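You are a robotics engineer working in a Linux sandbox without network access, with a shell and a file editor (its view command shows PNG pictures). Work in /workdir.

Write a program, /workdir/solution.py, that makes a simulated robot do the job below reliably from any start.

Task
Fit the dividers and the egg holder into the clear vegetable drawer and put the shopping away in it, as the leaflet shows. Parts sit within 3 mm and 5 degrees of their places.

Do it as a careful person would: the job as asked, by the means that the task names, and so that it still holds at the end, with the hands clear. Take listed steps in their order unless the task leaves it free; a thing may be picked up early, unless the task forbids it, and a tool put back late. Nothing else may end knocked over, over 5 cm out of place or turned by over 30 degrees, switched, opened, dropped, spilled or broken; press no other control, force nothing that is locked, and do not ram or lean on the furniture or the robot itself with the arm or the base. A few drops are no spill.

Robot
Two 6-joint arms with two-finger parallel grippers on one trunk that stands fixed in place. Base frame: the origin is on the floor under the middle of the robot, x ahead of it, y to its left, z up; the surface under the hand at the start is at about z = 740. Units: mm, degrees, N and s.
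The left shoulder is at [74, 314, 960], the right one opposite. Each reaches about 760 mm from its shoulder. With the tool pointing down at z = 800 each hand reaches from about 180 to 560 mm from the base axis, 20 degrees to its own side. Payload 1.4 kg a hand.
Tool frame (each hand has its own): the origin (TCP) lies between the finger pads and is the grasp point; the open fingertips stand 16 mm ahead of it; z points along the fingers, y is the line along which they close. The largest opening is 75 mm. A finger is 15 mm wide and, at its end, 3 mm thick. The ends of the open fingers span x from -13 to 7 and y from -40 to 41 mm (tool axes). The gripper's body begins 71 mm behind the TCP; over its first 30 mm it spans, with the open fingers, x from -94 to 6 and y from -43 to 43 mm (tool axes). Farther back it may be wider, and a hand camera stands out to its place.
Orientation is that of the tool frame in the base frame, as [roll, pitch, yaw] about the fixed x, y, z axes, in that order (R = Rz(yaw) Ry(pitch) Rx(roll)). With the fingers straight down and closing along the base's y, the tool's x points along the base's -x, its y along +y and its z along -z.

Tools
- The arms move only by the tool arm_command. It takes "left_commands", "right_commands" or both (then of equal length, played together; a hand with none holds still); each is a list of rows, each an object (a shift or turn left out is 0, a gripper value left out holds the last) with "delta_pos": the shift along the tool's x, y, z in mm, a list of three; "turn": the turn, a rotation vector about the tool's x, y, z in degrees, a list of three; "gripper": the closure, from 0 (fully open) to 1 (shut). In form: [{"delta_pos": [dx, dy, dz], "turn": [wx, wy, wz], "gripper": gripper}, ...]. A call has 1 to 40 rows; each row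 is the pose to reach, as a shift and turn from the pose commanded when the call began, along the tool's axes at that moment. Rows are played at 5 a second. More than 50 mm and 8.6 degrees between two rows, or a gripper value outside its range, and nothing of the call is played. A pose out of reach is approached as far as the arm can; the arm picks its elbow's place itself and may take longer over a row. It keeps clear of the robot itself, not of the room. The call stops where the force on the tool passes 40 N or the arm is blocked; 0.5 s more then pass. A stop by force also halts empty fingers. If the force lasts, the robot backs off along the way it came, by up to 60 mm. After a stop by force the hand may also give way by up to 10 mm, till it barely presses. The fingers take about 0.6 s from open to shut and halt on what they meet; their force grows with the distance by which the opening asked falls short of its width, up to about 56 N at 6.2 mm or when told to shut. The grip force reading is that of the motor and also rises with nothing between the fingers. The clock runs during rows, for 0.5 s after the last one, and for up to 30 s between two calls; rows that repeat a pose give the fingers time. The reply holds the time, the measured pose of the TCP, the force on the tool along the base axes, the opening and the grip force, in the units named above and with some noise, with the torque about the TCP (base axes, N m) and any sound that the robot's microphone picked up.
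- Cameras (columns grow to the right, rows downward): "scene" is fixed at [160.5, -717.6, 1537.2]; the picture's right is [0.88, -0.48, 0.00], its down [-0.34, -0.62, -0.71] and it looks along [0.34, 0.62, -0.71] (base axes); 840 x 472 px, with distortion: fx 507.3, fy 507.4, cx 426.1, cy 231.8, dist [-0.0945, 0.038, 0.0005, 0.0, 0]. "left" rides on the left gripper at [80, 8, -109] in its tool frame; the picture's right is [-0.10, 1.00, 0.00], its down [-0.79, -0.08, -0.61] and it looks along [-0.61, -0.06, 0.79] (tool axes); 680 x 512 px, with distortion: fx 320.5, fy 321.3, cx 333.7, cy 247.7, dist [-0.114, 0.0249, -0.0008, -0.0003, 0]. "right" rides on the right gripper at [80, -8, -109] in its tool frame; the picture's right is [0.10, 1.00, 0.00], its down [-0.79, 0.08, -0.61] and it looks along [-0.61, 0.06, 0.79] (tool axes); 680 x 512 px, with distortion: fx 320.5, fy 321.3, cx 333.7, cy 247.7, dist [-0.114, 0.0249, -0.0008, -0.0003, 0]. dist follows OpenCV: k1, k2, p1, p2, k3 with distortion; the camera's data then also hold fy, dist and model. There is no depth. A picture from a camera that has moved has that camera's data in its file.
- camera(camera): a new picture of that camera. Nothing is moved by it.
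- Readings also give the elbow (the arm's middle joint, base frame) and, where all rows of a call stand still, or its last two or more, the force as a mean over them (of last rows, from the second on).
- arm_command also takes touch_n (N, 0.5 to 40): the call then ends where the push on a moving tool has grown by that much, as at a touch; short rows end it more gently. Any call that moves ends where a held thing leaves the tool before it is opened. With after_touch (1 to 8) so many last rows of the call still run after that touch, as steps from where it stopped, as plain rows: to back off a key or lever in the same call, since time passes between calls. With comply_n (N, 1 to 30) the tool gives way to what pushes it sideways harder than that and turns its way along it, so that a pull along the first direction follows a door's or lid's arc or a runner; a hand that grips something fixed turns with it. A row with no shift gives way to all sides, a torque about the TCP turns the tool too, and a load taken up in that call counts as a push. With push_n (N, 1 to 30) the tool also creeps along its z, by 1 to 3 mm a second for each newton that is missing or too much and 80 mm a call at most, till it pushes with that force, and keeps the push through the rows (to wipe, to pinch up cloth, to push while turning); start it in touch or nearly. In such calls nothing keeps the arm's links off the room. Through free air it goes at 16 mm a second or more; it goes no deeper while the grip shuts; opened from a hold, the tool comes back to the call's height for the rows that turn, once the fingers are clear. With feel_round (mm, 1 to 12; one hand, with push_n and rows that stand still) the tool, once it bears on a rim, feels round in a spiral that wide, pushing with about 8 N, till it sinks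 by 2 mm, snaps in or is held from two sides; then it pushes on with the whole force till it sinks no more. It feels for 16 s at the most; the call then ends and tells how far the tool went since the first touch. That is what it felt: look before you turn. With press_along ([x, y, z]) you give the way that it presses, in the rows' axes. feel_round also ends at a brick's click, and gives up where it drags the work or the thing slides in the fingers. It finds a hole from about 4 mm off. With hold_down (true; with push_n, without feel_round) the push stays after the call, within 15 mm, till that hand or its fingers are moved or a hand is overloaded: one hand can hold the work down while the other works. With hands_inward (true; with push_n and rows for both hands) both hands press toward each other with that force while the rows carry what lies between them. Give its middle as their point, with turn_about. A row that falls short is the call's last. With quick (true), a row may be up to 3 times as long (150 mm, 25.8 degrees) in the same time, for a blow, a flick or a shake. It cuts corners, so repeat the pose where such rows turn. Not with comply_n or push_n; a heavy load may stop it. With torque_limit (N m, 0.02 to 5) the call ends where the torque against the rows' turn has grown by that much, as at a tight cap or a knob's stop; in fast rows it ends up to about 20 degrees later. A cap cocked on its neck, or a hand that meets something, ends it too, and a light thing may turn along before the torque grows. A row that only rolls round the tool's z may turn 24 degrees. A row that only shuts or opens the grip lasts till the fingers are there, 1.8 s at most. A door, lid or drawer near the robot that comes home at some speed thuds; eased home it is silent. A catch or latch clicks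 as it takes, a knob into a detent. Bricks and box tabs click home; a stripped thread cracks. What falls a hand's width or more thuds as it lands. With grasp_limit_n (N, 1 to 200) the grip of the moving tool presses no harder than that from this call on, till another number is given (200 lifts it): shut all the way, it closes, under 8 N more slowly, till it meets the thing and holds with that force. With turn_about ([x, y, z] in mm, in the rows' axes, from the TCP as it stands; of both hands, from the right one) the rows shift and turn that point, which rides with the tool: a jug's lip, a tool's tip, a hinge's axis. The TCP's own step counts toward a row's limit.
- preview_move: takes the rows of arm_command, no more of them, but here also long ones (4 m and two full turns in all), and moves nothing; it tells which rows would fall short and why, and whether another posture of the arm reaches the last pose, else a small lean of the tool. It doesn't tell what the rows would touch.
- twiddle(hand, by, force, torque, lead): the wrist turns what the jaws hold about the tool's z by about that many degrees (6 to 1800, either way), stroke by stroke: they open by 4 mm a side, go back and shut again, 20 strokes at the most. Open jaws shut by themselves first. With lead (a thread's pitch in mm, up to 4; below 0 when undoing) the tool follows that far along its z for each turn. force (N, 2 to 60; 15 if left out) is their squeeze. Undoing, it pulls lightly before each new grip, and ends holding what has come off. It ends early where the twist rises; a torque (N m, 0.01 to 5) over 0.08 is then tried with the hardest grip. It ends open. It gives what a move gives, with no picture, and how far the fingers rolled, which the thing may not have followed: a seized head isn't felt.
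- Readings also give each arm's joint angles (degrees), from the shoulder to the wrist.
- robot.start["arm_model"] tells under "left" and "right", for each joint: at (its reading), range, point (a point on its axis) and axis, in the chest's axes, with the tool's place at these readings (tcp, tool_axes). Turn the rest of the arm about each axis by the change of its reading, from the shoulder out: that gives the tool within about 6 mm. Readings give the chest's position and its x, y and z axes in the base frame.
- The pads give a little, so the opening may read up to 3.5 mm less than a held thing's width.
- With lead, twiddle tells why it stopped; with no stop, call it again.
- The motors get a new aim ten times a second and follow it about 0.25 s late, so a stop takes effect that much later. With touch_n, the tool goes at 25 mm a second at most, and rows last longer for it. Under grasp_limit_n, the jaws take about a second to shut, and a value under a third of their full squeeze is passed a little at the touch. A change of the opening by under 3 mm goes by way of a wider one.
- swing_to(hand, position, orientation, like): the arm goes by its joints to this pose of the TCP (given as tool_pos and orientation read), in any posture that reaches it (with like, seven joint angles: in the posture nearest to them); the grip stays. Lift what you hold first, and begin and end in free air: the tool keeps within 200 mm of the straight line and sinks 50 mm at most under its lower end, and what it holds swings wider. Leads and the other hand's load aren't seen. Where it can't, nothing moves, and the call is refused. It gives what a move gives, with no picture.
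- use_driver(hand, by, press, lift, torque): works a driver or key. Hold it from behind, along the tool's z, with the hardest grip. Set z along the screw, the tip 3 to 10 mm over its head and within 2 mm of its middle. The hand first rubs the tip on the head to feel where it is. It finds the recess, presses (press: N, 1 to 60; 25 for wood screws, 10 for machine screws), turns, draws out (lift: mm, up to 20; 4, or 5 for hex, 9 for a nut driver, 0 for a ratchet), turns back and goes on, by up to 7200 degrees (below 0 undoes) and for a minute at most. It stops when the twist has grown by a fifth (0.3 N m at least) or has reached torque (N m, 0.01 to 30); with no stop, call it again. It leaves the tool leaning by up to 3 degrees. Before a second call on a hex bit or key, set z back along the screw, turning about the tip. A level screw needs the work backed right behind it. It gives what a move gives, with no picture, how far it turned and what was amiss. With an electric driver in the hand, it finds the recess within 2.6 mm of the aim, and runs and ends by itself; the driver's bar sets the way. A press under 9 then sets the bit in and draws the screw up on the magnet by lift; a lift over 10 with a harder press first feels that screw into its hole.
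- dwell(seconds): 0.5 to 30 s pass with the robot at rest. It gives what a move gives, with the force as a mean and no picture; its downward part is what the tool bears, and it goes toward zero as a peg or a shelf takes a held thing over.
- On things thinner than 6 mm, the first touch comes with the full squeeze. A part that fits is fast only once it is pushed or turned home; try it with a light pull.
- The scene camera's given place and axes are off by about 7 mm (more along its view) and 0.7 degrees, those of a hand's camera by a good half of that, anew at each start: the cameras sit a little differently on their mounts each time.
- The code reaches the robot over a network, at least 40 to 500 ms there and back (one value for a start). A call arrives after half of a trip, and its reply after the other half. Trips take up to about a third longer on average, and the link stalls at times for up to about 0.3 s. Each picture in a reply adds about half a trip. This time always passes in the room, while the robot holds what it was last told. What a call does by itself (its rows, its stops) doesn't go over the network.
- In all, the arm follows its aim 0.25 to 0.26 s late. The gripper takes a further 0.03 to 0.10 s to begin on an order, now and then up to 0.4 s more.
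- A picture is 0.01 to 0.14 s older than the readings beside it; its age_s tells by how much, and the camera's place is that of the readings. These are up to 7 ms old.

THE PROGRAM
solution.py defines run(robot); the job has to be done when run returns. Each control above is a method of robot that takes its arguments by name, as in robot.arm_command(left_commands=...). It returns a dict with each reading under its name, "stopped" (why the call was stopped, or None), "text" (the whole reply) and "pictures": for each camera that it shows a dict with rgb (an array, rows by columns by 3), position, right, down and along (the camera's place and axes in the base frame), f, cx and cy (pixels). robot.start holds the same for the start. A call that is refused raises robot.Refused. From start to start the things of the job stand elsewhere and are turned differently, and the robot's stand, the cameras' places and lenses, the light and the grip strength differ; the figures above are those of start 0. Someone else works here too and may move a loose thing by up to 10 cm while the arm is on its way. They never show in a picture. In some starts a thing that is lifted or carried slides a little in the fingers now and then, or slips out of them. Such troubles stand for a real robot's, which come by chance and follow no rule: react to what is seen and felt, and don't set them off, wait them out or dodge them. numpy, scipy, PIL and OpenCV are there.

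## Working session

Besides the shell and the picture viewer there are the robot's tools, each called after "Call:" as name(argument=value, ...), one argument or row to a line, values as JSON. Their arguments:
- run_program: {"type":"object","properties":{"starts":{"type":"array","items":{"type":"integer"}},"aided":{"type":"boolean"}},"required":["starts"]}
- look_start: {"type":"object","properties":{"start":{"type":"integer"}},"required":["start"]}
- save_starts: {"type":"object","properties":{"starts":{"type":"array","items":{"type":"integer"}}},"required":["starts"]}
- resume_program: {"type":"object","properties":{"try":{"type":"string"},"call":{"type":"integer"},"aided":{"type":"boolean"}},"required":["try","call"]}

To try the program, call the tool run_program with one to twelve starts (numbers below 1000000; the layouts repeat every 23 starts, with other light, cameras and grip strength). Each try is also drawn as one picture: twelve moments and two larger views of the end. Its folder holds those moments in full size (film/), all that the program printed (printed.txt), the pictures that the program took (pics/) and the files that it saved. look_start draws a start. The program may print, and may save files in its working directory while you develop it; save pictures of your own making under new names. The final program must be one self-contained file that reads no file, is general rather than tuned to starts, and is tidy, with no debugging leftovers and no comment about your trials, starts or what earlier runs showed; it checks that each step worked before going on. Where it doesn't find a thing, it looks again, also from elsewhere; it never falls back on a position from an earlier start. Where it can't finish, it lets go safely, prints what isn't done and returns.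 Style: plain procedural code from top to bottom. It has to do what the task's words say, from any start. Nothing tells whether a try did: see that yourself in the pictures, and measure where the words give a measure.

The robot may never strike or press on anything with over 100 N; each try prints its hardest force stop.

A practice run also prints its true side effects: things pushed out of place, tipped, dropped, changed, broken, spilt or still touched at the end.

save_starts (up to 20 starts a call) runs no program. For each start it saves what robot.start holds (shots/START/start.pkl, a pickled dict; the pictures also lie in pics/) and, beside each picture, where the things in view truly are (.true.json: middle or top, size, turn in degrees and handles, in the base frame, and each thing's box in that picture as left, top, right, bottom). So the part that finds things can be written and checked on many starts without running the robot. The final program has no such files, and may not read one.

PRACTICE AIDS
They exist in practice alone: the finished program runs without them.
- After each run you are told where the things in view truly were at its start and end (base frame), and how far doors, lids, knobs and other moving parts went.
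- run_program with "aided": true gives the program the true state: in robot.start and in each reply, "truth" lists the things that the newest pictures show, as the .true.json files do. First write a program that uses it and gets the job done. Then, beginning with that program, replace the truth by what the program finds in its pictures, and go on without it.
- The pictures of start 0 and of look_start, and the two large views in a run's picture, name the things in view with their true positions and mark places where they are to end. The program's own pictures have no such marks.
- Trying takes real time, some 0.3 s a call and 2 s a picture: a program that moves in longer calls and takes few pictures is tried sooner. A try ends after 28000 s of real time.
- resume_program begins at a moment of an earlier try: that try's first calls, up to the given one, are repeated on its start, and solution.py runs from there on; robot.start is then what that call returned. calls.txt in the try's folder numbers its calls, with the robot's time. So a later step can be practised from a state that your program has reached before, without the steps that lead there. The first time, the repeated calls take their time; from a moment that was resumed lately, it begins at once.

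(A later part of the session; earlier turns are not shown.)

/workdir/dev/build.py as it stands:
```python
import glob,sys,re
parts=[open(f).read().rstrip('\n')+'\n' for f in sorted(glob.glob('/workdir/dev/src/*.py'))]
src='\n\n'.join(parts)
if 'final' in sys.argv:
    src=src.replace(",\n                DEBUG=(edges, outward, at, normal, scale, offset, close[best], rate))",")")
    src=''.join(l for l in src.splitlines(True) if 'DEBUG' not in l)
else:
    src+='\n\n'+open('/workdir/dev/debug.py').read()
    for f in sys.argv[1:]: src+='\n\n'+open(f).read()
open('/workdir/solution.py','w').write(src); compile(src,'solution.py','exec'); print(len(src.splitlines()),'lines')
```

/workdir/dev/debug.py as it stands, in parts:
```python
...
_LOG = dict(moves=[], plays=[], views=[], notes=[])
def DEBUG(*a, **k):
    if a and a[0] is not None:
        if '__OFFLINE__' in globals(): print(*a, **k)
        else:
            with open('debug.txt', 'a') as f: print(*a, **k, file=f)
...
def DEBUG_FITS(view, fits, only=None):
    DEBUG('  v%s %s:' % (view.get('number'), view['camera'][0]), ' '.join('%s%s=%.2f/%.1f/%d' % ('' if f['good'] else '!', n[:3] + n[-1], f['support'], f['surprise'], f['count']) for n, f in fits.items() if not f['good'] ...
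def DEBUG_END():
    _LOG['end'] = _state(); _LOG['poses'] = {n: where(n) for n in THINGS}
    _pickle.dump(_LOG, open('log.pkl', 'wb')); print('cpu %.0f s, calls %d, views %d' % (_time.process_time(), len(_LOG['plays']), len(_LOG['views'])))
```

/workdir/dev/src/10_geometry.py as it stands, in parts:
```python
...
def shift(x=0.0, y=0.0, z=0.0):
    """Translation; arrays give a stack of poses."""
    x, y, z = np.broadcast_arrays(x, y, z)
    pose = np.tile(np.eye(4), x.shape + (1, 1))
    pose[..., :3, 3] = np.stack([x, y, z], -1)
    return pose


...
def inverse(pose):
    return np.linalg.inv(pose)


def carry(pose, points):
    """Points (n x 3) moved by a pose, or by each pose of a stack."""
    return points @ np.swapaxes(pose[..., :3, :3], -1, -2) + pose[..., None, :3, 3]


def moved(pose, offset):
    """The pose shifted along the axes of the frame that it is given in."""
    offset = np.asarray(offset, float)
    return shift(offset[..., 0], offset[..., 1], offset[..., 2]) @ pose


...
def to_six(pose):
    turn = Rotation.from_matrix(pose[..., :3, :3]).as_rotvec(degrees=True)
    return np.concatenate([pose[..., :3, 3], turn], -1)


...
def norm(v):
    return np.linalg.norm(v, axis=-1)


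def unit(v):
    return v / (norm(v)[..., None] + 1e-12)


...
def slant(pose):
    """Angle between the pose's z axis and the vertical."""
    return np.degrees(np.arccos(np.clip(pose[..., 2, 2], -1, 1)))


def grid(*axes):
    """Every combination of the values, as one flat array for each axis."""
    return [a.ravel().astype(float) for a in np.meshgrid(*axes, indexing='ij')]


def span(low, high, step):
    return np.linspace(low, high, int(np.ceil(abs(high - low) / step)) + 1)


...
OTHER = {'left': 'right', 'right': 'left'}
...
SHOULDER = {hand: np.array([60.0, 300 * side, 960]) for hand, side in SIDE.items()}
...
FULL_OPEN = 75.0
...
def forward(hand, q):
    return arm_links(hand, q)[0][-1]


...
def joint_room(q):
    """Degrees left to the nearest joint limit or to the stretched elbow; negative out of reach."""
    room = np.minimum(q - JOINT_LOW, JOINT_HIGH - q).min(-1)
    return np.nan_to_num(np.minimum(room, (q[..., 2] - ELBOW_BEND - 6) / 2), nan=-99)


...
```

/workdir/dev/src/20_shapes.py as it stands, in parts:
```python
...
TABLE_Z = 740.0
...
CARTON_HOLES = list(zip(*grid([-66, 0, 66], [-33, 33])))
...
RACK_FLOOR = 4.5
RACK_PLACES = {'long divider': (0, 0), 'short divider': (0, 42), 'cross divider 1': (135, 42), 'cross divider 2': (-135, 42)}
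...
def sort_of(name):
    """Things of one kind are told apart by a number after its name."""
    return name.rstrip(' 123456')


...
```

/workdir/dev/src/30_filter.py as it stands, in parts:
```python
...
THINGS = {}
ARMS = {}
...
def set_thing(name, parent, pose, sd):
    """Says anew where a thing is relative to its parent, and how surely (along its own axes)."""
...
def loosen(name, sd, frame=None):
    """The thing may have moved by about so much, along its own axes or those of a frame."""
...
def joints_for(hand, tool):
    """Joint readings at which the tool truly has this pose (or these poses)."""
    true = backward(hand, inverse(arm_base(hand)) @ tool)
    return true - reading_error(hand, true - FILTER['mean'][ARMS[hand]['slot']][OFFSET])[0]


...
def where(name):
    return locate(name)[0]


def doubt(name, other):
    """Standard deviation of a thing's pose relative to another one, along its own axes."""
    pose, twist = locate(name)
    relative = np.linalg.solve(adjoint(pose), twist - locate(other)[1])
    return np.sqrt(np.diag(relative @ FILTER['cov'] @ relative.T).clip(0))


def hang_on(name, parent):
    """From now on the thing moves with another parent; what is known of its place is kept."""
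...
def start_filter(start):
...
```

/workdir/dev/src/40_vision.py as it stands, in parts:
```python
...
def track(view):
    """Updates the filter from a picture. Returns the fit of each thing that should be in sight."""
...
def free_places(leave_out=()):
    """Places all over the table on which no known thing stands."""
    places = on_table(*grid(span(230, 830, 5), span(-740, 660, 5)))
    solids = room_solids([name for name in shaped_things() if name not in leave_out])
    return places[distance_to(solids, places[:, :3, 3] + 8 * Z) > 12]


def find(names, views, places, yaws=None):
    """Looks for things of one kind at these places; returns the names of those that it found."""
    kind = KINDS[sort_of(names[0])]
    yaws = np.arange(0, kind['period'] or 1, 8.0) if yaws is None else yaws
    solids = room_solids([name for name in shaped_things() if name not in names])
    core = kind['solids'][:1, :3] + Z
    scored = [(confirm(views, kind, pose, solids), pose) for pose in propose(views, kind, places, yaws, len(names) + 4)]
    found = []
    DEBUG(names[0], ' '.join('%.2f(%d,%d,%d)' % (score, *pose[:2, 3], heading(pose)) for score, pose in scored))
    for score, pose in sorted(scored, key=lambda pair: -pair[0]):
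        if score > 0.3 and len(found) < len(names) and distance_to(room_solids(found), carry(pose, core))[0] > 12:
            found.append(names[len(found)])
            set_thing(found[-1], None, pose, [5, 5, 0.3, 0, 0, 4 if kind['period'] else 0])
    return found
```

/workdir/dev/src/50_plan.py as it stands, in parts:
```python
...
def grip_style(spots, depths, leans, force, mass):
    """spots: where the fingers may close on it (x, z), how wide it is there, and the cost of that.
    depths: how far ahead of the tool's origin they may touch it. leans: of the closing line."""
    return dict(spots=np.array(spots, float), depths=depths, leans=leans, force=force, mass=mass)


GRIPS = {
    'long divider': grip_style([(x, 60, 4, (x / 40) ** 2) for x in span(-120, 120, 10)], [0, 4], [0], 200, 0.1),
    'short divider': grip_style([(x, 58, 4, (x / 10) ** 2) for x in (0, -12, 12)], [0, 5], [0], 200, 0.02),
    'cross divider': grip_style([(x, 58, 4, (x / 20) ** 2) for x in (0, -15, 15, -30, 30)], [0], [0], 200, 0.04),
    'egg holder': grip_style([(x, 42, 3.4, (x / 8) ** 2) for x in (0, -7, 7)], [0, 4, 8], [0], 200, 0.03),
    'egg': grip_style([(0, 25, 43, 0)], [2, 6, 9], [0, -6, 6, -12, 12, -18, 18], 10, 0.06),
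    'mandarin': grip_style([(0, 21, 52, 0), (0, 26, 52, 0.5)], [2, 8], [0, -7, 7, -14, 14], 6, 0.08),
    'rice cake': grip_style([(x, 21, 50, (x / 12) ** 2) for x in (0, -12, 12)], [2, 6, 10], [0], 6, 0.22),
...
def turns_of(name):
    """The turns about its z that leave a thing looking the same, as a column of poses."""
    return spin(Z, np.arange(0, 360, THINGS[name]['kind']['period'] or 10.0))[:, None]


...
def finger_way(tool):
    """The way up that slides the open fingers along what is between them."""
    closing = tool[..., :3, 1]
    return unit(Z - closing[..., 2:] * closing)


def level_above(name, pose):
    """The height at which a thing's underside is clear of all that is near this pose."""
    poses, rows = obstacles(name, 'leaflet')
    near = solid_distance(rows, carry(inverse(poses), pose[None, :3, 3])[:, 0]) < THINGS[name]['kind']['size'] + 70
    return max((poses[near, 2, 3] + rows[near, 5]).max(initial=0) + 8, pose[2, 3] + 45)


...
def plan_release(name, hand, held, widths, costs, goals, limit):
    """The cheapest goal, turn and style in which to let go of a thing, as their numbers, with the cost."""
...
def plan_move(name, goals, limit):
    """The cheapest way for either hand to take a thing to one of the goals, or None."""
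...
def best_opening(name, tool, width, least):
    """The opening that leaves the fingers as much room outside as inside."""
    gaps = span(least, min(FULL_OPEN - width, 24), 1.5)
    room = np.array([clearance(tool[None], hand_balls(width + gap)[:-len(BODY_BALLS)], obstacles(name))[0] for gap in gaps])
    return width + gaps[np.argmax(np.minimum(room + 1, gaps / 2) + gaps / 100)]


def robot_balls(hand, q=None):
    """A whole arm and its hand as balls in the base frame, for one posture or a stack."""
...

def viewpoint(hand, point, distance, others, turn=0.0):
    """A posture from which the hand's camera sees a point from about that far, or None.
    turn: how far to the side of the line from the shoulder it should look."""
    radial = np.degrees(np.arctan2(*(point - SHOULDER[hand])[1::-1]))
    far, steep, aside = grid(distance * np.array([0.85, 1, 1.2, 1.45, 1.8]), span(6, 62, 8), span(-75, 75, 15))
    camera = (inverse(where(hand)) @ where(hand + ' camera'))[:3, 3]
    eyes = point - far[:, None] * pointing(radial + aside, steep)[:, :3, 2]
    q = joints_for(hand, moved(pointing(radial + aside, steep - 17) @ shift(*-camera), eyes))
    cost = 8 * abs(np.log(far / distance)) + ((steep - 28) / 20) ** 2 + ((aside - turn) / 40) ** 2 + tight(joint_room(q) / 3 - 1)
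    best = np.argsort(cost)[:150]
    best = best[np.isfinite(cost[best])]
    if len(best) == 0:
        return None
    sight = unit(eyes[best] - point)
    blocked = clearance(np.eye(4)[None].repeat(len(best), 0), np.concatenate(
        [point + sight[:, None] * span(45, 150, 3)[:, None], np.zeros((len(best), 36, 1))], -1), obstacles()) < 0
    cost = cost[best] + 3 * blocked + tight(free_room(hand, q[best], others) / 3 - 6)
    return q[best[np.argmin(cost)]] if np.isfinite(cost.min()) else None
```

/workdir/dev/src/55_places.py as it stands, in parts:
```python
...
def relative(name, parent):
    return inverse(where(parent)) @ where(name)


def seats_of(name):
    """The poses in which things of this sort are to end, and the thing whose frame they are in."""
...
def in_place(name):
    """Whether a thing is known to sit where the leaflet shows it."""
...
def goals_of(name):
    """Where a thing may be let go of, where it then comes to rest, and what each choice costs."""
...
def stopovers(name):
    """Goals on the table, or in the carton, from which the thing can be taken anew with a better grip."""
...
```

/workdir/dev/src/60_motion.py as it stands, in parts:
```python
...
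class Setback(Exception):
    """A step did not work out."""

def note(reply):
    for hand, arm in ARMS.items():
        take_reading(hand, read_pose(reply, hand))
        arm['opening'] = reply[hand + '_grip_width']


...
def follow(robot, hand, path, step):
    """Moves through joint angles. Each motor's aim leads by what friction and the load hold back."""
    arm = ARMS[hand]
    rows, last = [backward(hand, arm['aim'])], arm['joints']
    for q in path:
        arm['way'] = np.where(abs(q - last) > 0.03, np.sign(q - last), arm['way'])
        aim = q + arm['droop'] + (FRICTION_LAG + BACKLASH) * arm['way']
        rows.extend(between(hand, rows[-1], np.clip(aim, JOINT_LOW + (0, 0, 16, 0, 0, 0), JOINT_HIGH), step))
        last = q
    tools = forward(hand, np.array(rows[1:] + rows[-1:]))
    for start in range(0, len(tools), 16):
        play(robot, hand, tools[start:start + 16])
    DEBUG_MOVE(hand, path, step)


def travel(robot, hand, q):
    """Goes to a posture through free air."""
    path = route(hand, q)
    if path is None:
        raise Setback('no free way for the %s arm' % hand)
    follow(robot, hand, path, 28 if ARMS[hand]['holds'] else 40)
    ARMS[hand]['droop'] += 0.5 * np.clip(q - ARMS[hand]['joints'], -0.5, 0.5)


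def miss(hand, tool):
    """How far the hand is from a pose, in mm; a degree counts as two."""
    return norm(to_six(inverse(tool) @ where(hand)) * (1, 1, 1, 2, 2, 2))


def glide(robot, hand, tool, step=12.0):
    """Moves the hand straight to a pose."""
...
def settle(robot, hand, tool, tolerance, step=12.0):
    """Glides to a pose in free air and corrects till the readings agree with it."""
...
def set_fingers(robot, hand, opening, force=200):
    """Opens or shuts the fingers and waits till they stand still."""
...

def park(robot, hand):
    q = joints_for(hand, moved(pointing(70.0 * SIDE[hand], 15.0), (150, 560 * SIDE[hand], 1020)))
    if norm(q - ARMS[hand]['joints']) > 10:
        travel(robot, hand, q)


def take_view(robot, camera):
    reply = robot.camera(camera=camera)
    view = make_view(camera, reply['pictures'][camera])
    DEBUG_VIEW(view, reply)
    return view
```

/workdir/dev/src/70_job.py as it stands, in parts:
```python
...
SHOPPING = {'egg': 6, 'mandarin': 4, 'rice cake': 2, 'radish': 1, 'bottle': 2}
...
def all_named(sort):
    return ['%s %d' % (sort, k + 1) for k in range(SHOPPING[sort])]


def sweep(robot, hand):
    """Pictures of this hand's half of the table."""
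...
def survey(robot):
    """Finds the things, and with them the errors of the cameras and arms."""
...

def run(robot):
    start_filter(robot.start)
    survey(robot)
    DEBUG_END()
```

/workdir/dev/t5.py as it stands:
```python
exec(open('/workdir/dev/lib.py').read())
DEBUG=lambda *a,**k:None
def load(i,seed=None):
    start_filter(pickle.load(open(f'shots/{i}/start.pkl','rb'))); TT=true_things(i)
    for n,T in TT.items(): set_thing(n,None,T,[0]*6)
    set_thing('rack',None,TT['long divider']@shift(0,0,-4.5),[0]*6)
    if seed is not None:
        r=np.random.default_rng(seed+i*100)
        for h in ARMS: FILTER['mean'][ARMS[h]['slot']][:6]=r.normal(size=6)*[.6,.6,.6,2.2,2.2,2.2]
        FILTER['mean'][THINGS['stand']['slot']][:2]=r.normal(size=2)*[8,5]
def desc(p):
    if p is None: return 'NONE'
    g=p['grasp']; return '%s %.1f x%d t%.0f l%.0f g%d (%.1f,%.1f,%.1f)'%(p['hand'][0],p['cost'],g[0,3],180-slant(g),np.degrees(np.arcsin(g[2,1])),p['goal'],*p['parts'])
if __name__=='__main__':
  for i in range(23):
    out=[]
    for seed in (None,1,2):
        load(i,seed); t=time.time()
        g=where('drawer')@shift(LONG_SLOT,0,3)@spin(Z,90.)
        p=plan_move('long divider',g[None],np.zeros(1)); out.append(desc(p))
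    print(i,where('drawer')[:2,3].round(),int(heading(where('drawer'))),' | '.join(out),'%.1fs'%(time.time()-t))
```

```bash
cd /workdir; python3 - <<'EOF'
p='dev/src/50_plan.py'; s=open(p).read()
s=s.replace("grip_style([(0, 25, 43, 0)], [2, 6, 9],","grip_style([(0, 25, 43, 0), (-3, 30, 43, 4), (-7, 35, 43, 12)], [2, 6, 9],")
s=s.replace("grip_style([(0, 21, 52, 0), (0, 26, 52, 0.5)], [2, 8],","grip_style([(0, 21, 52, 0), (0, 26, 52, 0.5), (-8, 29, 52, 8), (-17, 32, 52, 16)], [2, 8],")
open(p,'w').write(s)
p='dev/src/60_motion.py'; s=open(p).read()
s=s.replace("""    tools = forward(hand, np.array(rows[1:] + rows[-1:]))
""","""    eased = [rows[-1] + share * (rows[-2] - rows[-1]) for share in (0.4, 0.1, 0, 0)]
    tools = forward(hand, np.array(rows[1:-1] + eased))
""")
s=s.replace("""    ARMS[hand]['droop'] += 0.5 * np.clip(q - ARMS[hand]['joints'], -0.5, 0.5)
""","")
s=s.replace('''def park(robot, hand):''','''def resync(robot, hand):
    """After a stop the commanded pose is unknown; this sets it to where the arm stands."""
    arm = ARMS[hand]
    angles = Rotation.from_matrix(arm['aim'][:3, :3]).as_euler('xyz', degrees=True)
    try:
        note(robot.swing_to(hand=hand, position=arm['aim'][:3, 3].tolist(), orientation=angles.tolist()))
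    except robot.Refused:
        pass
    arm['way'] = np.zeros(6)


def park(robot, hand):''')
s=s.replace("""        note(reply)
        raise Setback""","""        note(reply)
        resync(robot, hand)
        raise Setback""")
s+='''

def look(robot, camera, name=None, unsure=None):
    """Takes a picture into the filter; tells whether it bears out the named thing.
    If at first it doesn't, the thing is allowed to be off by what unsure adds to its doubt."""
    view = take_view(robot, camera)
    fits = track(view)
    if unsure and name in fits and not fits[name]['good']:
        loosen(name, *unsure)
        fits = track(view)
    DEBUG_FITS(view, fits, [name, 'drawer'])
    return name in fits and fits[name]['good']
'''
open(p,'w').write(s)
p='dev/src/70_job.py'; s=open(p).read()
s=s[:s.index("def run(robot)")]
open('dev/src/70_survey.py','w').write(s.rstrip()+'\n')
import os; os.remove(p)
EOF
cat > dev/src/80_job.py <<'EOF'
# ---------------------------------------------------------------- handling one thing

# How far a thing may be from where it is thought to be in the fingers, along the tool's axes.
GRIPPED_SD = [1.5, 0.3, 1.5, 0.7, 1.5, 0.5]
CARRIED_SD = [1.5, 0.1, 2, 0.2, 2.5, 0.2]
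SLID_SD = [6, 0.3, 8, 0.7, 10, 0.7]


def is_part(name):
    return sort_of(name) not in SHOPPING


def hover_over(robot, hand, tool, way, least):
    """Travels to a place over a pose, as high as a hand should pass over things if the arm reaches."""
    heights = span(least, max(least, 85), 10)
    q = joints_for(hand, moved(tool, heights[:, None] * way))
    room = joint_room(q)
    if room[0] < 0:
        raise Setback('out of reach for the %s arm' % hand)
    travel(robot, hand, q[np.flatnonzero(room >= min(room[0], 4))[-1]])


def take(robot, name, plan):
    """Looks at a thing from close by, grips it and lifts it."""
    hand, grip = plan['hand'], GRIPS[sort_of(name)]
    arm, planned = ARMS[hand], where(name)
    tool = planned @ plan['grasp']
    way, lift = finger_way(tool), level_above(name, planned) - planned[2, 3]
    park(robot, OTHER[hand])
    hover_over(robot, hand, tool, way, lift)
    set_fingers(robot, hand, best_opening(name, tool, plan['width'], 6))
    glide(robot, hand, moved(tool, 50 * way))
    loosen(name, [1.5, 1.5, 0, 0, 0, 0.5 * bool(THINGS[name]['kind']['period'])])
    if not look(robot, hand, name):
        THINGS[name]['lost'] = True
        raise Setback('the %s is not where it was' % name)
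    if norm(where(name)[:3, 3] - planned[:3, 3]) > 7:
        raise Setback('the %s has moved' % name)
    tool = where(name) @ plan['grasp']
    settle(robot, hand, moved(tool, 22 * way), 1.0)
    glide(robot, hand, tool, 6)
    DEBUG('   at grasp, miss', to_six(inverse(tool) @ where(hand)), 'opening', arm['opening'])
    if miss(hand, tool) > 6:
        THINGS[name]['lost'] = True
        raise Setback('the fingers met something on their way to the %s' % name)
    set_fingers(robot, hand, 0, grip['force'])
    DEBUG('   gripped', arm['opening'], 'miss', to_six(inverse(tool) @ where(hand)))
    if not plan['width'] * 0.75 - 4 < arm['opening'] < plan['width'] + 4:
        THINGS[name]['lost'] = True
        raise Setback('the fingers did not close on the %s' % name)
    arm.update(holds=name, load=grip['mass'], gripped=arm['opening'])
    set_thing(name, hand, inverse(plan['grasp']), np.zeros(6))
    loosen(name, GRIPPED_SD, where(hand))
    glide(robot, hand, moved(tool, lift * Z))


def check_hold(robot, hand, cameras, sd):
    """Sees where the thing sits in the fingers now."""
    name = ARMS[hand]['holds']
    loosen(name, sd, where(hand))
    seen = [look(robot, camera, name, (SLID_SD, where(hand))) for camera in cameras]
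    if not any(seen) or ARMS[hand]['opening'] < 0.7 * ARMS[hand]['gripped'] - 1:
        raise Setback('the %s is not seen in the fingers' % name)


def tool_to_put(hand, pose):
    """The pose of the hand that puts what it holds at this pose."""
    return pose @ relative(hand, ARMS[hand]['holds'])


def bring_over(robot, hand, goals):
    """Carries the held thing over the goal that suits its present seat in the fingers best.
    Returns the poses of its release and of its rest, in the frame of the goals' parent."""
    name, parent = ARMS[hand]['holds'], goals['parent']
    for _ in range(3):
        grasp, turns = relative(hand, name), turns_of(name)
        best, _ = plan_release(name, hand, turns @ grasp, np.array([ARMS[hand]['gripped'] + 2]), np.zeros(1), goals, 60)
        if best is None:
            raise Setback('there is no room to put the %s down' % name)
        release, rest = (goals[key][best[0]] @ turns[best[1], 0] for key in ('releases', 'rests'))
        pose = where(parent) @ release
        tool = tool_to_put(hand, pose)
        hover_over(robot, hand, tool, Z, level_above(name, pose) - pose[2, 3])
        cameras = [hand]
        if 'divider' in name:
            cameras += watch(robot, OTHER[hand], pose, tool)
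        check_hold(robot, hand, cameras, CARRIED_SD)
        DEBUG('   slid', to_six(inverse(relative(hand, name)) @ grasp), 'doubt', doubt(name, parent or 'drawer'))
        if norm(to_six(inverse(grasp) @ relative(hand, name))) < 6:
            break
    return release, rest, cameras


def watch(robot, hand, pose, busy_tool):
    """Brings the free hand to where it sees a divider go in; returns the cameras to watch with."""
    busy = OTHER[hand]
    others = robot_balls(busy, np.array([ARMS[busy]['joints'], joints_for(busy, busy_tool)])).reshape(-1, 4)
    q = viewpoint(hand, pose[:3, 3] + 80 * Z, 330, others, face=pose[:3, 1])
    if q is None:
        return ['scene']
    travel(robot, hand, q)
    return [hand]


def off_by(name, pose):
    """How far the two ends of a thing's underside are from where they should be, along its axes."""
    ends = THINGS[name]['kind']['solids'][0, 3] * np.array([X, -X])
    return carry(inverse(pose) @ where(name), ends) - ends


def lower(robot, hand, parent, release, cameras):
    """Lowers the held thing in stages, and makes good at each what the pictures show."""
    name = ARMS[hand]['holds']
    stages = [88, 72, 45] if 'divider' in name else [22]
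    for up in stages:
        for attempt in range(4):
            settle(robot, hand, tool_to_put(hand, moved(where(parent) @ release, up * Z)), 0.7, 8)
            loosen('drawer', [0.4, 0.4, 0, 0, 0, 0.1])
            check_hold(robot, hand, cameras[-1:], np.array(CARRIED_SD) / 3)
            off = off_by(name, moved(where(parent) @ release, up * Z))
            DEBUG('   stage', up, 'off', off.ravel(), 'doubt', doubt(name, parent or 'drawer'))
            if abs(off[:, :2]).max() < (1.2 if is_part(name) else 2.5) and abs(off[:, 2]).max() < 3:
                break
            if off[:, 2].max() > 5:
                raise Setback('the %s does not go down' % name)
    tool = tool_to_put(hand, where(parent) @ release)
    glide(robot, hand, tool, 6)
    DEBUG('   at release, miss', to_six(inverse(tool) @ where(hand)))
    if miss(hand, tool) > 7:
        raise Setback('the %s does not go down' % name)


def let_go(robot, hand, parent, rest):
    """Opens the fingers as far as there is room and draws the hand out."""
    arm = ARMS[hand]
    name, tool = arm['holds'], where(hand)
    drop = max(where(name)[2, 3] - (where(parent) @ rest)[2, 3], 0)
    set_fingers(robot, hand, best_opening(name, tool, arm['gripped'] + 2, 4))
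    arm.update(holds=None, load=0.0)
    rolls = 3 + drop / 2 if sort_of(name) in ('egg', 'mandarin', 'radish') else 0.7
    set_thing(name, parent, rest, [1.5 + drop / 6, 1.5 + drop / 6, 1, rolls, rolls * (sort_of(name) == 'egg') + 0.3, 0.7 + drop / 10])
    glide(robot, hand, moved(tool, max(level_above(name, where(name)) + 12 - tool[2, 3], 45) * finger_way(tool)))


def inspect(robot, hand, name):
    """Looks at a thing from where its outline is in good sight; tells whether it was seen."""
    point = carry(where(name), THINGS[name]['kind']['solids'][:1, :3] * 1.8)[0]
    for turn in (0, 45, -45):
        q = viewpoint(hand, point, 230 + THINGS[name]['kind']['size'] / 2, robot_balls(OTHER[hand]), turn)
        if q is not None:
            travel(robot, hand, q)
            if look(robot, hand, name, ([6, 6, 5, 5, 5, 5],)):
                return True
    return False


def move_thing(robot, name, goals, plan):
    hand = plan['hand']
    take(robot, name, plan)
    release, rest, cameras = bring_over(robot, hand, goals)
    lower(robot, hand, goals['parent'], release, cameras)
    let_go(robot, hand, goals['parent'], rest)
    if not look(robot, cameras[-1], name) and not inspect(robot, hand, name):
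        THINGS[name]['lost'] = True
    DEBUG('   ends', to_six(inverse(where(goals['parent']) @ rest) @ where(name)), 'in drawer', relative(name, 'drawer')[:3, 3], in_place(name))


def put_away(robot, name):
    """One move of a thing: to its place or, where that can't be done with one grip, to a stopover."""
    goals = goals_of(name)
    plan = plan_move(name, goals, 30 if is_part(name) or THINGS[name].get('stopovers') else 16)
    if plan is None and 'divider' not in name:
        THINGS[name]['stopovers'] = True
        goals = stopovers(name)
        plan = plan_move(name, goals, 50)
    if plan is None:
        raise Setback('no way to take the %s was found' % name)
    DEBUG(name, 'to', goals['parent'], plan['hand'], 'cost %.1f' % plan['cost'], np.round(plan['parts'], 1), 'grasp', plan['grasp'][:3, 3], 'tilt %.0f' % (180 - slant(plan['grasp'])), 'call', len(_LOG['plays']))
    move_thing(robot, name, goals, plan)


def run(robot):
    start_filter(robot.start)
    for hand in ARMS:
        resync(robot, hand)
    survey(robot)
    names = list(RACK_PLACES) + ['egg holder'] + [name for sort in SHOPPING for name in all_named(sort)]
    try:
        for name in names:
            for _ in range(3):
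                if not in_place(name):
                    put_away(robot, name)
    except Setback as trouble:
        print(trouble)
    DEBUG_END()
EOF
python3 - <<'EOF'
p='/workdir/dev/src/50_plan.py'; s=open(p).read()
s=s.replace('''def viewpoint(hand, point, distance, others, turn=0.0):
    """A posture from which the hand's camera sees a point from about that far, or None.
    turn: how far to the side of the line from the shoulder it should look."""''','''def viewpoint(hand, point, distance, others, turn=0.0, face=None):
    """A posture from which the hand's camera sees a point from about that far, or None.
    turn: how far to the side of the line from the shoulder it should look.
    face: the normal of a plate that it should not see edge on."""''')
s=s.replace('''    best = np.argsort(cost)[:150]
''','''    if face is not None:
        cost += 20 * np.maximum(0.55 - abs(unit(eyes - point) @ face), 0)
    best = np.argsort(cost)[:250]
''')
open(p,'w').write(s)
EOF
python3 dev/build.py; python3 dev/t7.py 1 | grep egg
```

```text
1729 lines
  egg holder       l 0.5 t5 l0 up0 (0.5,0.0,0.0) @[-38 126] 0.1s
  egg 1            l 2.3 t5 l0 up2 (1.7,0.3,0.0) @[-38 153] 1.7s
  egg 2            l 2.6 t30 l0 up2 (1.9,0.1,0.0) @[-38  99] 0.8s
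  egg 3            l 4.0 t21 l-6 up2 (2.0,0.0,0.0) @[ 8 99] 3.0s
  egg 4            NONE -> relay NONE  0.8s
  egg 5            l 7.4 t18 l-18 up4 (3.5,0.3,1.7) @[-86  99] 1.2s
  egg 6            l 9.8 t26 l6 up2 (6.0,0.0,0.0) @[  8 153] 2.4s
```

Call:
run_program(
  starts=[3],
  aided=true,
)

```text
start 3: the program ran to its end; ended at 116 s after 53 calls; force stops 0; side effects: none; picture: runs/013_start3/film.png
truly, at the start (base frame, mm): vegetable drawer middle [483.0, -40.0, 782.0], turned -96.0 degrees; long divider middle [302.0, -85.0, 780.0], turned -93.0 degrees; cross divider middle [267.0, 52.0, 780.0], turned -93.0 degrees; cross divider middle [253.0, -218.0, 780.0], turned -93.0 degrees; short divider middle [260.0, -83.0, 780.0], turned -93.0 degrees; egg holder middle [391.0, 335.0, 765.0], turned 0.0 degrees; brown egg middle [512.0, 215.0, 779.0], turned -86.0 degrees; brown egg middle [516.0, 455.0, 768.0], turned -122.0 degrees; brown egg middle [601.0, 429.0, 768.0], turned -114.0 degrees; brown egg middle [664.0, 268.0, 768.0], turned -64.0 degrees; brown egg middle [574.0, 285.0, 779.0], turned -86.0 degrees; brown egg middle [569.0, 351.0, 779.0], turned -86.0 degrees; mandarin middle [477.0, -460.0, 760.0], turned 173.0 degrees; mandarin middle [562.0, -384.0, 760.0], turned -30.0 degrees; mandarin middle [414.0, -310.0, 760.0], turned -156.0 degrees; mandarin middle [258.0, -350.0, 760.0], turned 106.0 degrees
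truly, at the end (base frame, mm): vegetable drawer middle [483.0, -40.0, 782.0], turned -96.0 degrees; long divider middle [302.0, -86.0, 780.0], turned -93.0 degrees; cross divider middle [267.0, 52.0, 780.0], turned -93.0 degrees; cross divider middle [253.0, -218.0, 780.0], turned -93.0 degrees; short divider middle [260.0, -83.0, 780.0], turned -93.0 degrees; egg holder middle [391.0, 335.0, 765.0], turned 0.0 degrees; brown egg middle [512.0, 215.0, 779.0], turned -86.0 degrees; brown egg middle [516.0, 455.0, 768.0], turned -122.0 degrees; brown egg middle [601.0, 429.0, 768.0], turned -114.0 degrees; brown egg middle [664.0, 268.0, 768.0], turned -64.0 degrees; brown egg middle [574.0, 285.0, 779.0], turned -86.0 degrees; brown egg middle [569.0, 351.0, 779.0], turned -86.0 degrees; mandarin middle [477.0, -460.0, 760.0], turned 173.0 degrees; mandarin middle [562.0, -384.0, 760.0], turned -30.0 degrees; mandarin middle [414.0, -310.0, 760.0], turned -156.0 degrees; mandarin middle [258.0, -350.0, 760.0], turned 106.0 degrees
the right arm stopped: stopped in row 11 (right hand): the held thing left the tool; the commanded pose is now the measured one
cpu 25 s, calls 32, views 18
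```

```bash
cd /workdir; tail -8 runs/013_start3/debug.txt | cut -c1-260; tail -12 runs/013_start3/calls.txt | cut -c1-250; python3 - <<'EOF'
import pickle,numpy as np
L=pickle.load(open('/workdir/runs/013_start3/log.pkl','rb'))
for p in L['plays'][-5:]:
    r=p['reply']; h=p['hand']; print(len(p['tools']),p['gripper'],p['options'],r['time_s'],r[h+'_tool_pos'],r[h+'_grip_width'],r[h+'_grasp_force'],r[h+'_ft_force'])
print(L['plays'][-1]['reply']['text'][:600])
EOF
```

```text
  v14 r: rigs=0.97/0.1/88 leat=0.85/0.7/68 drar=0.71/0.7/68 man2=0.90/0.6/27 bot1=0.92/0.5/37
  v15 r: rigs=0.82/0.2/88 drar=0.72/1.7/125 ric1=0.76/1.2/44 ric2=0.89/0.1/30 man1=0.91/0.7/33 man2=0.92/0.2/27 man3=0.86/0.5/34 bot1=0.94/0.2/34 bot2=0.81/0.4/47
  v16 r: rigs=0.90/0.2/88 leat=0.86/1.1/46 man1=0.84/1.9/28 man2=0.86/0.6/35 bot1=0.94/0.8/40
long divider to drawer right cost 0.4 [0.3 0.  0. ] grasp [-1.73  0.   59.  ] tilt 30 call 21
  v17 r: drar=0.58/2.6/170 lonr=0.82/0.3/61
   at grasp, miss [ 1.32 -0.28 -0.52  0.16  0.21  0.25] opening 28.3
   gripped 3.6 miss [ 2.17 -0.5   0.38  0.28  0.35  0.44]
   call 32 t 115.0 stopped in row 11 (right hand): the held thing left the tool; the commanded pose is now the measured one []
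42 99.6 s arm_command
43 101.2 s arm_command
44 103.0 s arm_command
45 103.1 s camera
46 105.1 s arm_command
47 106.5 s arm_command
48 108.0 s arm_command
49 110.0 s arm_command
50 111.2 s arm_command
51 112.3 s arm_command
52 115.0 s arm_command
53 115.8 s swing_to
4 None {} 108.0 [298.8, -76.7, 832.4] 28.3 0.2 [-0.7, -0.9, -0.2]
7 None {} 110.0 [297.4, -79.7, 809.2] 28.3 0.2 [0.7, 0.6, 0.6]
2 1.0 {'grasp_limit_n': 200} 111.2 [297.5, -79.9, 808.1] 3.6 55.7 [-0.6, 0.9, -0.1]
2 1.0 {'grasp_limit_n': 200} 112.3 [297.6, -79.9, 808.1] 3.6 56.0 [-0.4, 0.3, -0.2]
11 None {} 115.0 [299.5, -79.8, 898.3] 0.0 39.0 [0.0, 0.0, -0.5]
time_s: 115.0
left_tool_pos: [149.9, 559.7, 1020.6]
left_orientation: [179.5, 15.3, -110.2]
left_ft_force: [0.3, 0.6, -0.2]
left_torque: [-0.01, 0.01, -0.01]
left_grip_width: 75.0
left_grasp_force: 0.1
left_joint angles: [-70.6, -3.3, 0.0, 97.8, 70.2, 90.2, -0.8]
left_elbow: [61.9, 305.0, 1224.1]
right_tool_pos: [299.5, -79.8, 898.3]
right_orientation: [-178.6, 33.1, -92.5]
right_ft_force: [0.0, 0.0, -0.5]
right_torque: [-0.04, -0.01, -0.02]
right_grip_width: 0.0
right_grasp_force: 39.0
right_joint angles: [35.5, 0.8, 0.0, 125.0, 31.2, 65.4, -46.5]
right_elbow: [79.1, -286.0, 1223.9]
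right joi
```

View /workdir/runs/013_start3/film.png

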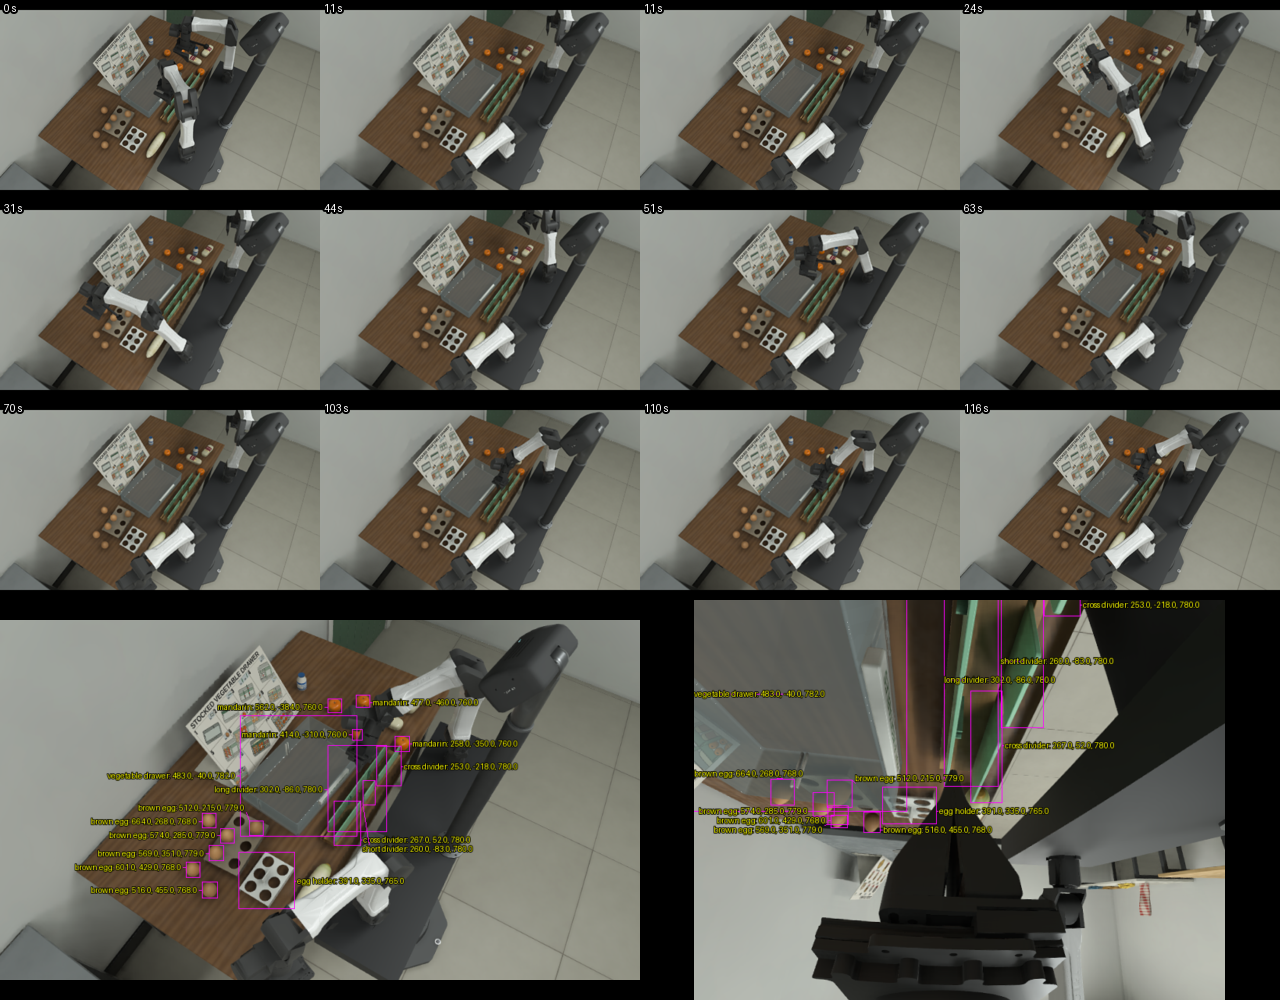

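```bash
cd /workdir; python3 - <<'EOF'
p='dev/src/80_job.py'; s=open(p).read()
s=s.replace("""    arm.update(holds=name, load=grip['mass'], gripped=arm['opening'])
""","""    arm.update(holds=name, load=grip['mass'], gripped=arm['opening'])
    THINGS[name]['taken from'] = where(name)
""")
s=s.replace("""    if not any(seen) or ARMS[hand]['opening'] < 0.7 * ARMS[hand]['gripped'] - 1:
""","""    if not any(seen):
""")
old=s[s.index("def move_thing"):s.index("    let_go(robot, hand, goals['parent'], rest)")]
s=s.replace(old,'''def still_holds(hand):
    arm = ARMS[hand]
    return arm['holds'] is not None and arm['opening'] > 0.7 * arm['gripped'] - 1


def draw_out(robot, hand):
    """Raises the hand, with what it holds, out from among the things, as far as it reaches."""
    tool, name = where(hand), ARMS[hand]['holds']
    lowest = robot_balls(hand)[:, 2].min()
    way = Z if name else finger_way(tool)
    heights = span(0, max(TABLE_Z + 95 - lowest, 0), 5)
    heights = heights[np.cumprod(joint_room(joints_for(hand, moved(tool, heights[:, None] * way))) > 0) > 0]
    if len(heights) > 1:
        glide(robot, hand, moved(tool, heights[-1] * way))


def move_thing(robot, name, goals, plan):
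    """Takes a thing and puts it down at one of the goals, with a few tries at the latter."""
    hand = plan['hand']
    take(robot, name, plan)
    for tries_left in (2, 1, 0):
        try:
            release, rest, cameras = bring_over(robot, hand, goals)
            lower(robot, hand, goals['parent'], release, cameras)
            break
        except Setback as setback:
            if not (tries_left and still_holds(hand)):
                raise
            print('again: %s' % setback)
            draw_out(robot, hand)
''')
old=s[s.index("def run(robot)"):]
s=s.replace(old,'''def free_hands(robot):
    """After a setback: puts back what is still held, and gets the fingers clear."""
    for hand, arm in ARMS.items():
        name = arm['holds']
        if still_holds(hand):
            draw_out(robot, hand)
            back = THINGS[name]['taken from'][None]
            release, rest, cameras = bring_over(robot, hand, dict(parent=None, rests=back, releases=back, costs=np.zeros(1)))
            lower(robot, hand, None, release, cameras)
            let_go(robot, hand, None, rest)
        elif name:
            arm.update(holds=None, load=0.0)
            hang_on(name, None)
            THINGS[name]['lost'] = True
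        elif robot_balls(hand)[:, 2].min() < TABLE_Z + 90:
            set_fingers(robot, hand, min(arm['opening'] + 5, FULL_OPEN))
        draw_out(robot, hand)


def put_all_away(robot, names):
    """Works on things of one sort till all are in place; tells whether they are."""
    setbacks = 0
    while setbacks < 3 + len(names):
        left = [name for name in names if not in_place(name)]
        if not left:
            return True
        name = min(left, key=lambda name: THINGS[name].get('moves', 0))
        try:
            free_hands(robot)
            for other in list(THINGS):
                if THINGS[other].get('lost'):
                    seek(robot, other)
            if THINGS[name].get('lost') or THINGS[name].get('moves', 0) > 6:
                raise Setback('the %s is not found or does not stay' % name)
            if not in_place(name):
                THINGS[name]['moves'] = THINGS[name].get('moves', 0) + 1
                put_away(robot, name)
        except Setback as setback:
            print('setback: %s' % setback)
            DEBUG('SETBACK', setback)
            setbacks += 1
    return False


def run(robot):
    start_filter(robot.start)
    for hand in ARMS:
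        resync(robot, hand)
    survey(robot)
    steps = [['long divider'], ['short divider'], ['cross divider 1', 'cross divider 2'], ['egg holder']]
    for names in steps + [all_named(sort) for sort in SHOPPING]:
        if not put_all_away(robot, names):
            print('not done: %s and all that follows' % sort_of(names[0]))
            break
    for hand in ARMS:
        park(robot, hand)
    DEBUG_END()
''')
open(p,'w').write(s)
p='dev/src/70_survey.py'; s=open(p).read()
s+='''

def haunts(name, points, radius):
    """Where a lost thing may stand: within a radius of some points, and in the seats made for it."""
    parent, seats = seats_of(name)
    seats = where(parent) @ seats
    if name in RACK_PLACES:
        return np.vstack([seats, where('rack') @ shift(RACK_PLACES[name][0] + span(-20, 20, 4), RACK_PLACES[name][1], RACK_FLOOR)])
    floor = where('drawer') @ shift(*grid(span(-100, 100, 5), span(-170, 170, 5)), FLOOR)
    places = [free_places([name]), floor, seats]
    if sort_of(name) == 'egg':
        places.append(where('carton') @ shift(*np.array(CARTON_HOLES).T, EGG_SEAT))
    places = np.vstack(places)
    return places[(norm(places[:, None, :2, 3] - points[:, :2]) < radius).any(1)]


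def seek(robot, name):
    """Looks for a lost thing where it was, then from other sides, then all over the table."""
    thing = THINGS[name]
    points = np.array([where(name)[:3, 3], thing.get('taken from', where(name))[:3, 3]])
    points[:, 2] = TABLE_Z + 25
    points = points[:1] if norm(points[0] - points[1]) < 100 else points[::-1]
    views, yaws = [], [0.0] if name in RACK_PLACES else None
    for turn in (0, 50, -50, None):
        for point in points if turn is not None else ():
            hand = min(ARMS, key=lambda hand: norm(SHOULDER[hand] - point))
            park(robot, OTHER[hand])
            q = viewpoint(hand, point, 330, robot_balls(OTHER[hand]), turn)
            if q is not None:
                travel(robot, hand, q)
                set_fingers(robot, hand, FULL_OPEN)
                views.append(take_view(robot, hand))
                track(views[-1])
        if turn is None:
            for hand in ARMS:
                park(robot, OTHER[hand])
                views += sweep(robot, hand)
            for view in views:
                track(view)
        if views and find([name], views, haunts(name, points, 999 if turn is None else 170), yaws):
            thing['lost'] = False
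            loosen(name, [0, 0, 1, 1, 1, 0])
            for view in views:
                fits = track(view)
                DEBUG_FITS(view, fits, [name])
            if (abs(relative(name, 'drawer')[:2, 3]) < (INNER_X, INNER_Y)).all():
                hang_on(name, 'drawer')
            return
'''
open(p,'w').write(s)
p='dev/src/40_vision.py'; s=open(p).read()
s=s.replace("""    yaws = np.arange(0, kind['period'] or 1, 8.0) if yaws is None else yaws
""","""    yaws = np.arange(0, kind['period'] or 1, 8.0) if yaws is None else np.array(yaws)
""")
open(p,'w').write(s)
EOF
python3 dev/build.py
```

```text
1846 lines
```

Call:
run_program(
  starts=[3],
  aided=true,
)

```text
start 3: the program ran to its end; ended at 706 s after 422 calls; force stops 0; side effects: vd egg is still touched; picture: runs/014_start3/film.png
truly, at the start (base frame, mm): vegetable drawer middle [483.0, -40.0, 782.0], turned -96.0 degrees; long divider middle [302.0, -85.0, 780.0], turned -93.0 degrees; cross divider middle [267.0, 52.0, 780.0], turned -93.0 degrees; cross divider middle [253.0, -218.0, 780.0], turned -93.0 degrees; short divider middle [260.0, -83.0, 780.0], turned -93.0 degrees; egg holder middle [391.0, 335.0, 765.0], turned 0.0 degrees; brown egg middle [512.0, 215.0, 779.0], turned -86.0 degrees; brown egg middle [516.0, 455.0, 768.0], turned -122.0 degrees; brown egg middle [601.0, 429.0, 768.0], turned -114.0 degrees; brown egg middle [664.0, 268.0, 768.0], turned -64.0 degrees; brown egg middle [574.0, 285.0, 779.0], turned -86.0 degrees; brown egg middle [569.0, 351.0, 779.0], turned -86.0 degrees; mandarin middle [477.0, -460.0, 760.0], turned 173.0 degrees; mandarin middle [562.0, -384.0, 760.0], turned -30.0 degrees; mandarin middle [414.0, -310.0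, 760.0], turned -156.0 degrees; mandarin middle [258.0, -350.0, 760.0], turned 106.0 degrees
truly, at the end (base frame, mm): vegetable drawer middle [483.0, -40.0, 782.0], turned -96.0 degrees; long divider middle [531.0, -44.0, 779.0], turned -96.0 degrees; cross divider middle [446.0, -99.0, 779.0], turned 174.0 degrees; cross divider middle [455.0, 26.0, 779.0], turned 175.0 degrees; short divider middle [563.0, -100.0, 779.0], turned 175.0 degrees; egg holder middle [463.0, 93.0, 769.0], turned -96.0 degrees; brown egg middle [466.0, 120.0, 782.0], turned -81.0 degrees; brown egg middle [516.0, 455.0, 768.0], turned -122.0 degrees; brown egg middle [507.0, 57.0, 781.0], turned -172.0 degrees; brown egg middle [154.0, 564.0, 1016.0], turned 6.0 degrees; brown egg middle [460.0, 65.0, 782.0], turned -170.0 degrees; brown egg middle [414.0, 71.0, 782.0], turned 161.0 degrees; mandarin middle [477.0, -460.0, 760.0], turned 173.0 degrees; mandarin middle [562.0, -384.0, 760.0], turned -30.0 degrees; mandarin middle [414.0, -310.0, 760.0], turned -156.0 degrees; mandarin middle [258.0, -350.0, 760.0], turned 106.0 degrees
again: the egg 2 is not seen in the fingers
again: the egg 5 is not seen in the fingers
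again: the egg 5 is not seen in the fingers
setback: the egg 5 is not seen in the fingers
setback: the egg 5 is not seen in the fingers
setback: the egg 5 is not seen in the fingers
setback: the egg 5 is not seen in the fingers
setback: the egg 5 is not seen in the fingers
setback: the egg 5 is not seen in the fingers
setback: the egg 5 is not seen in the fingers
setback: the egg 5 is not seen in the fingers
setback: the egg 5 is not seen in the fingers
not done: egg and all that follows
cpu 41 s, calls 323, views 97
```

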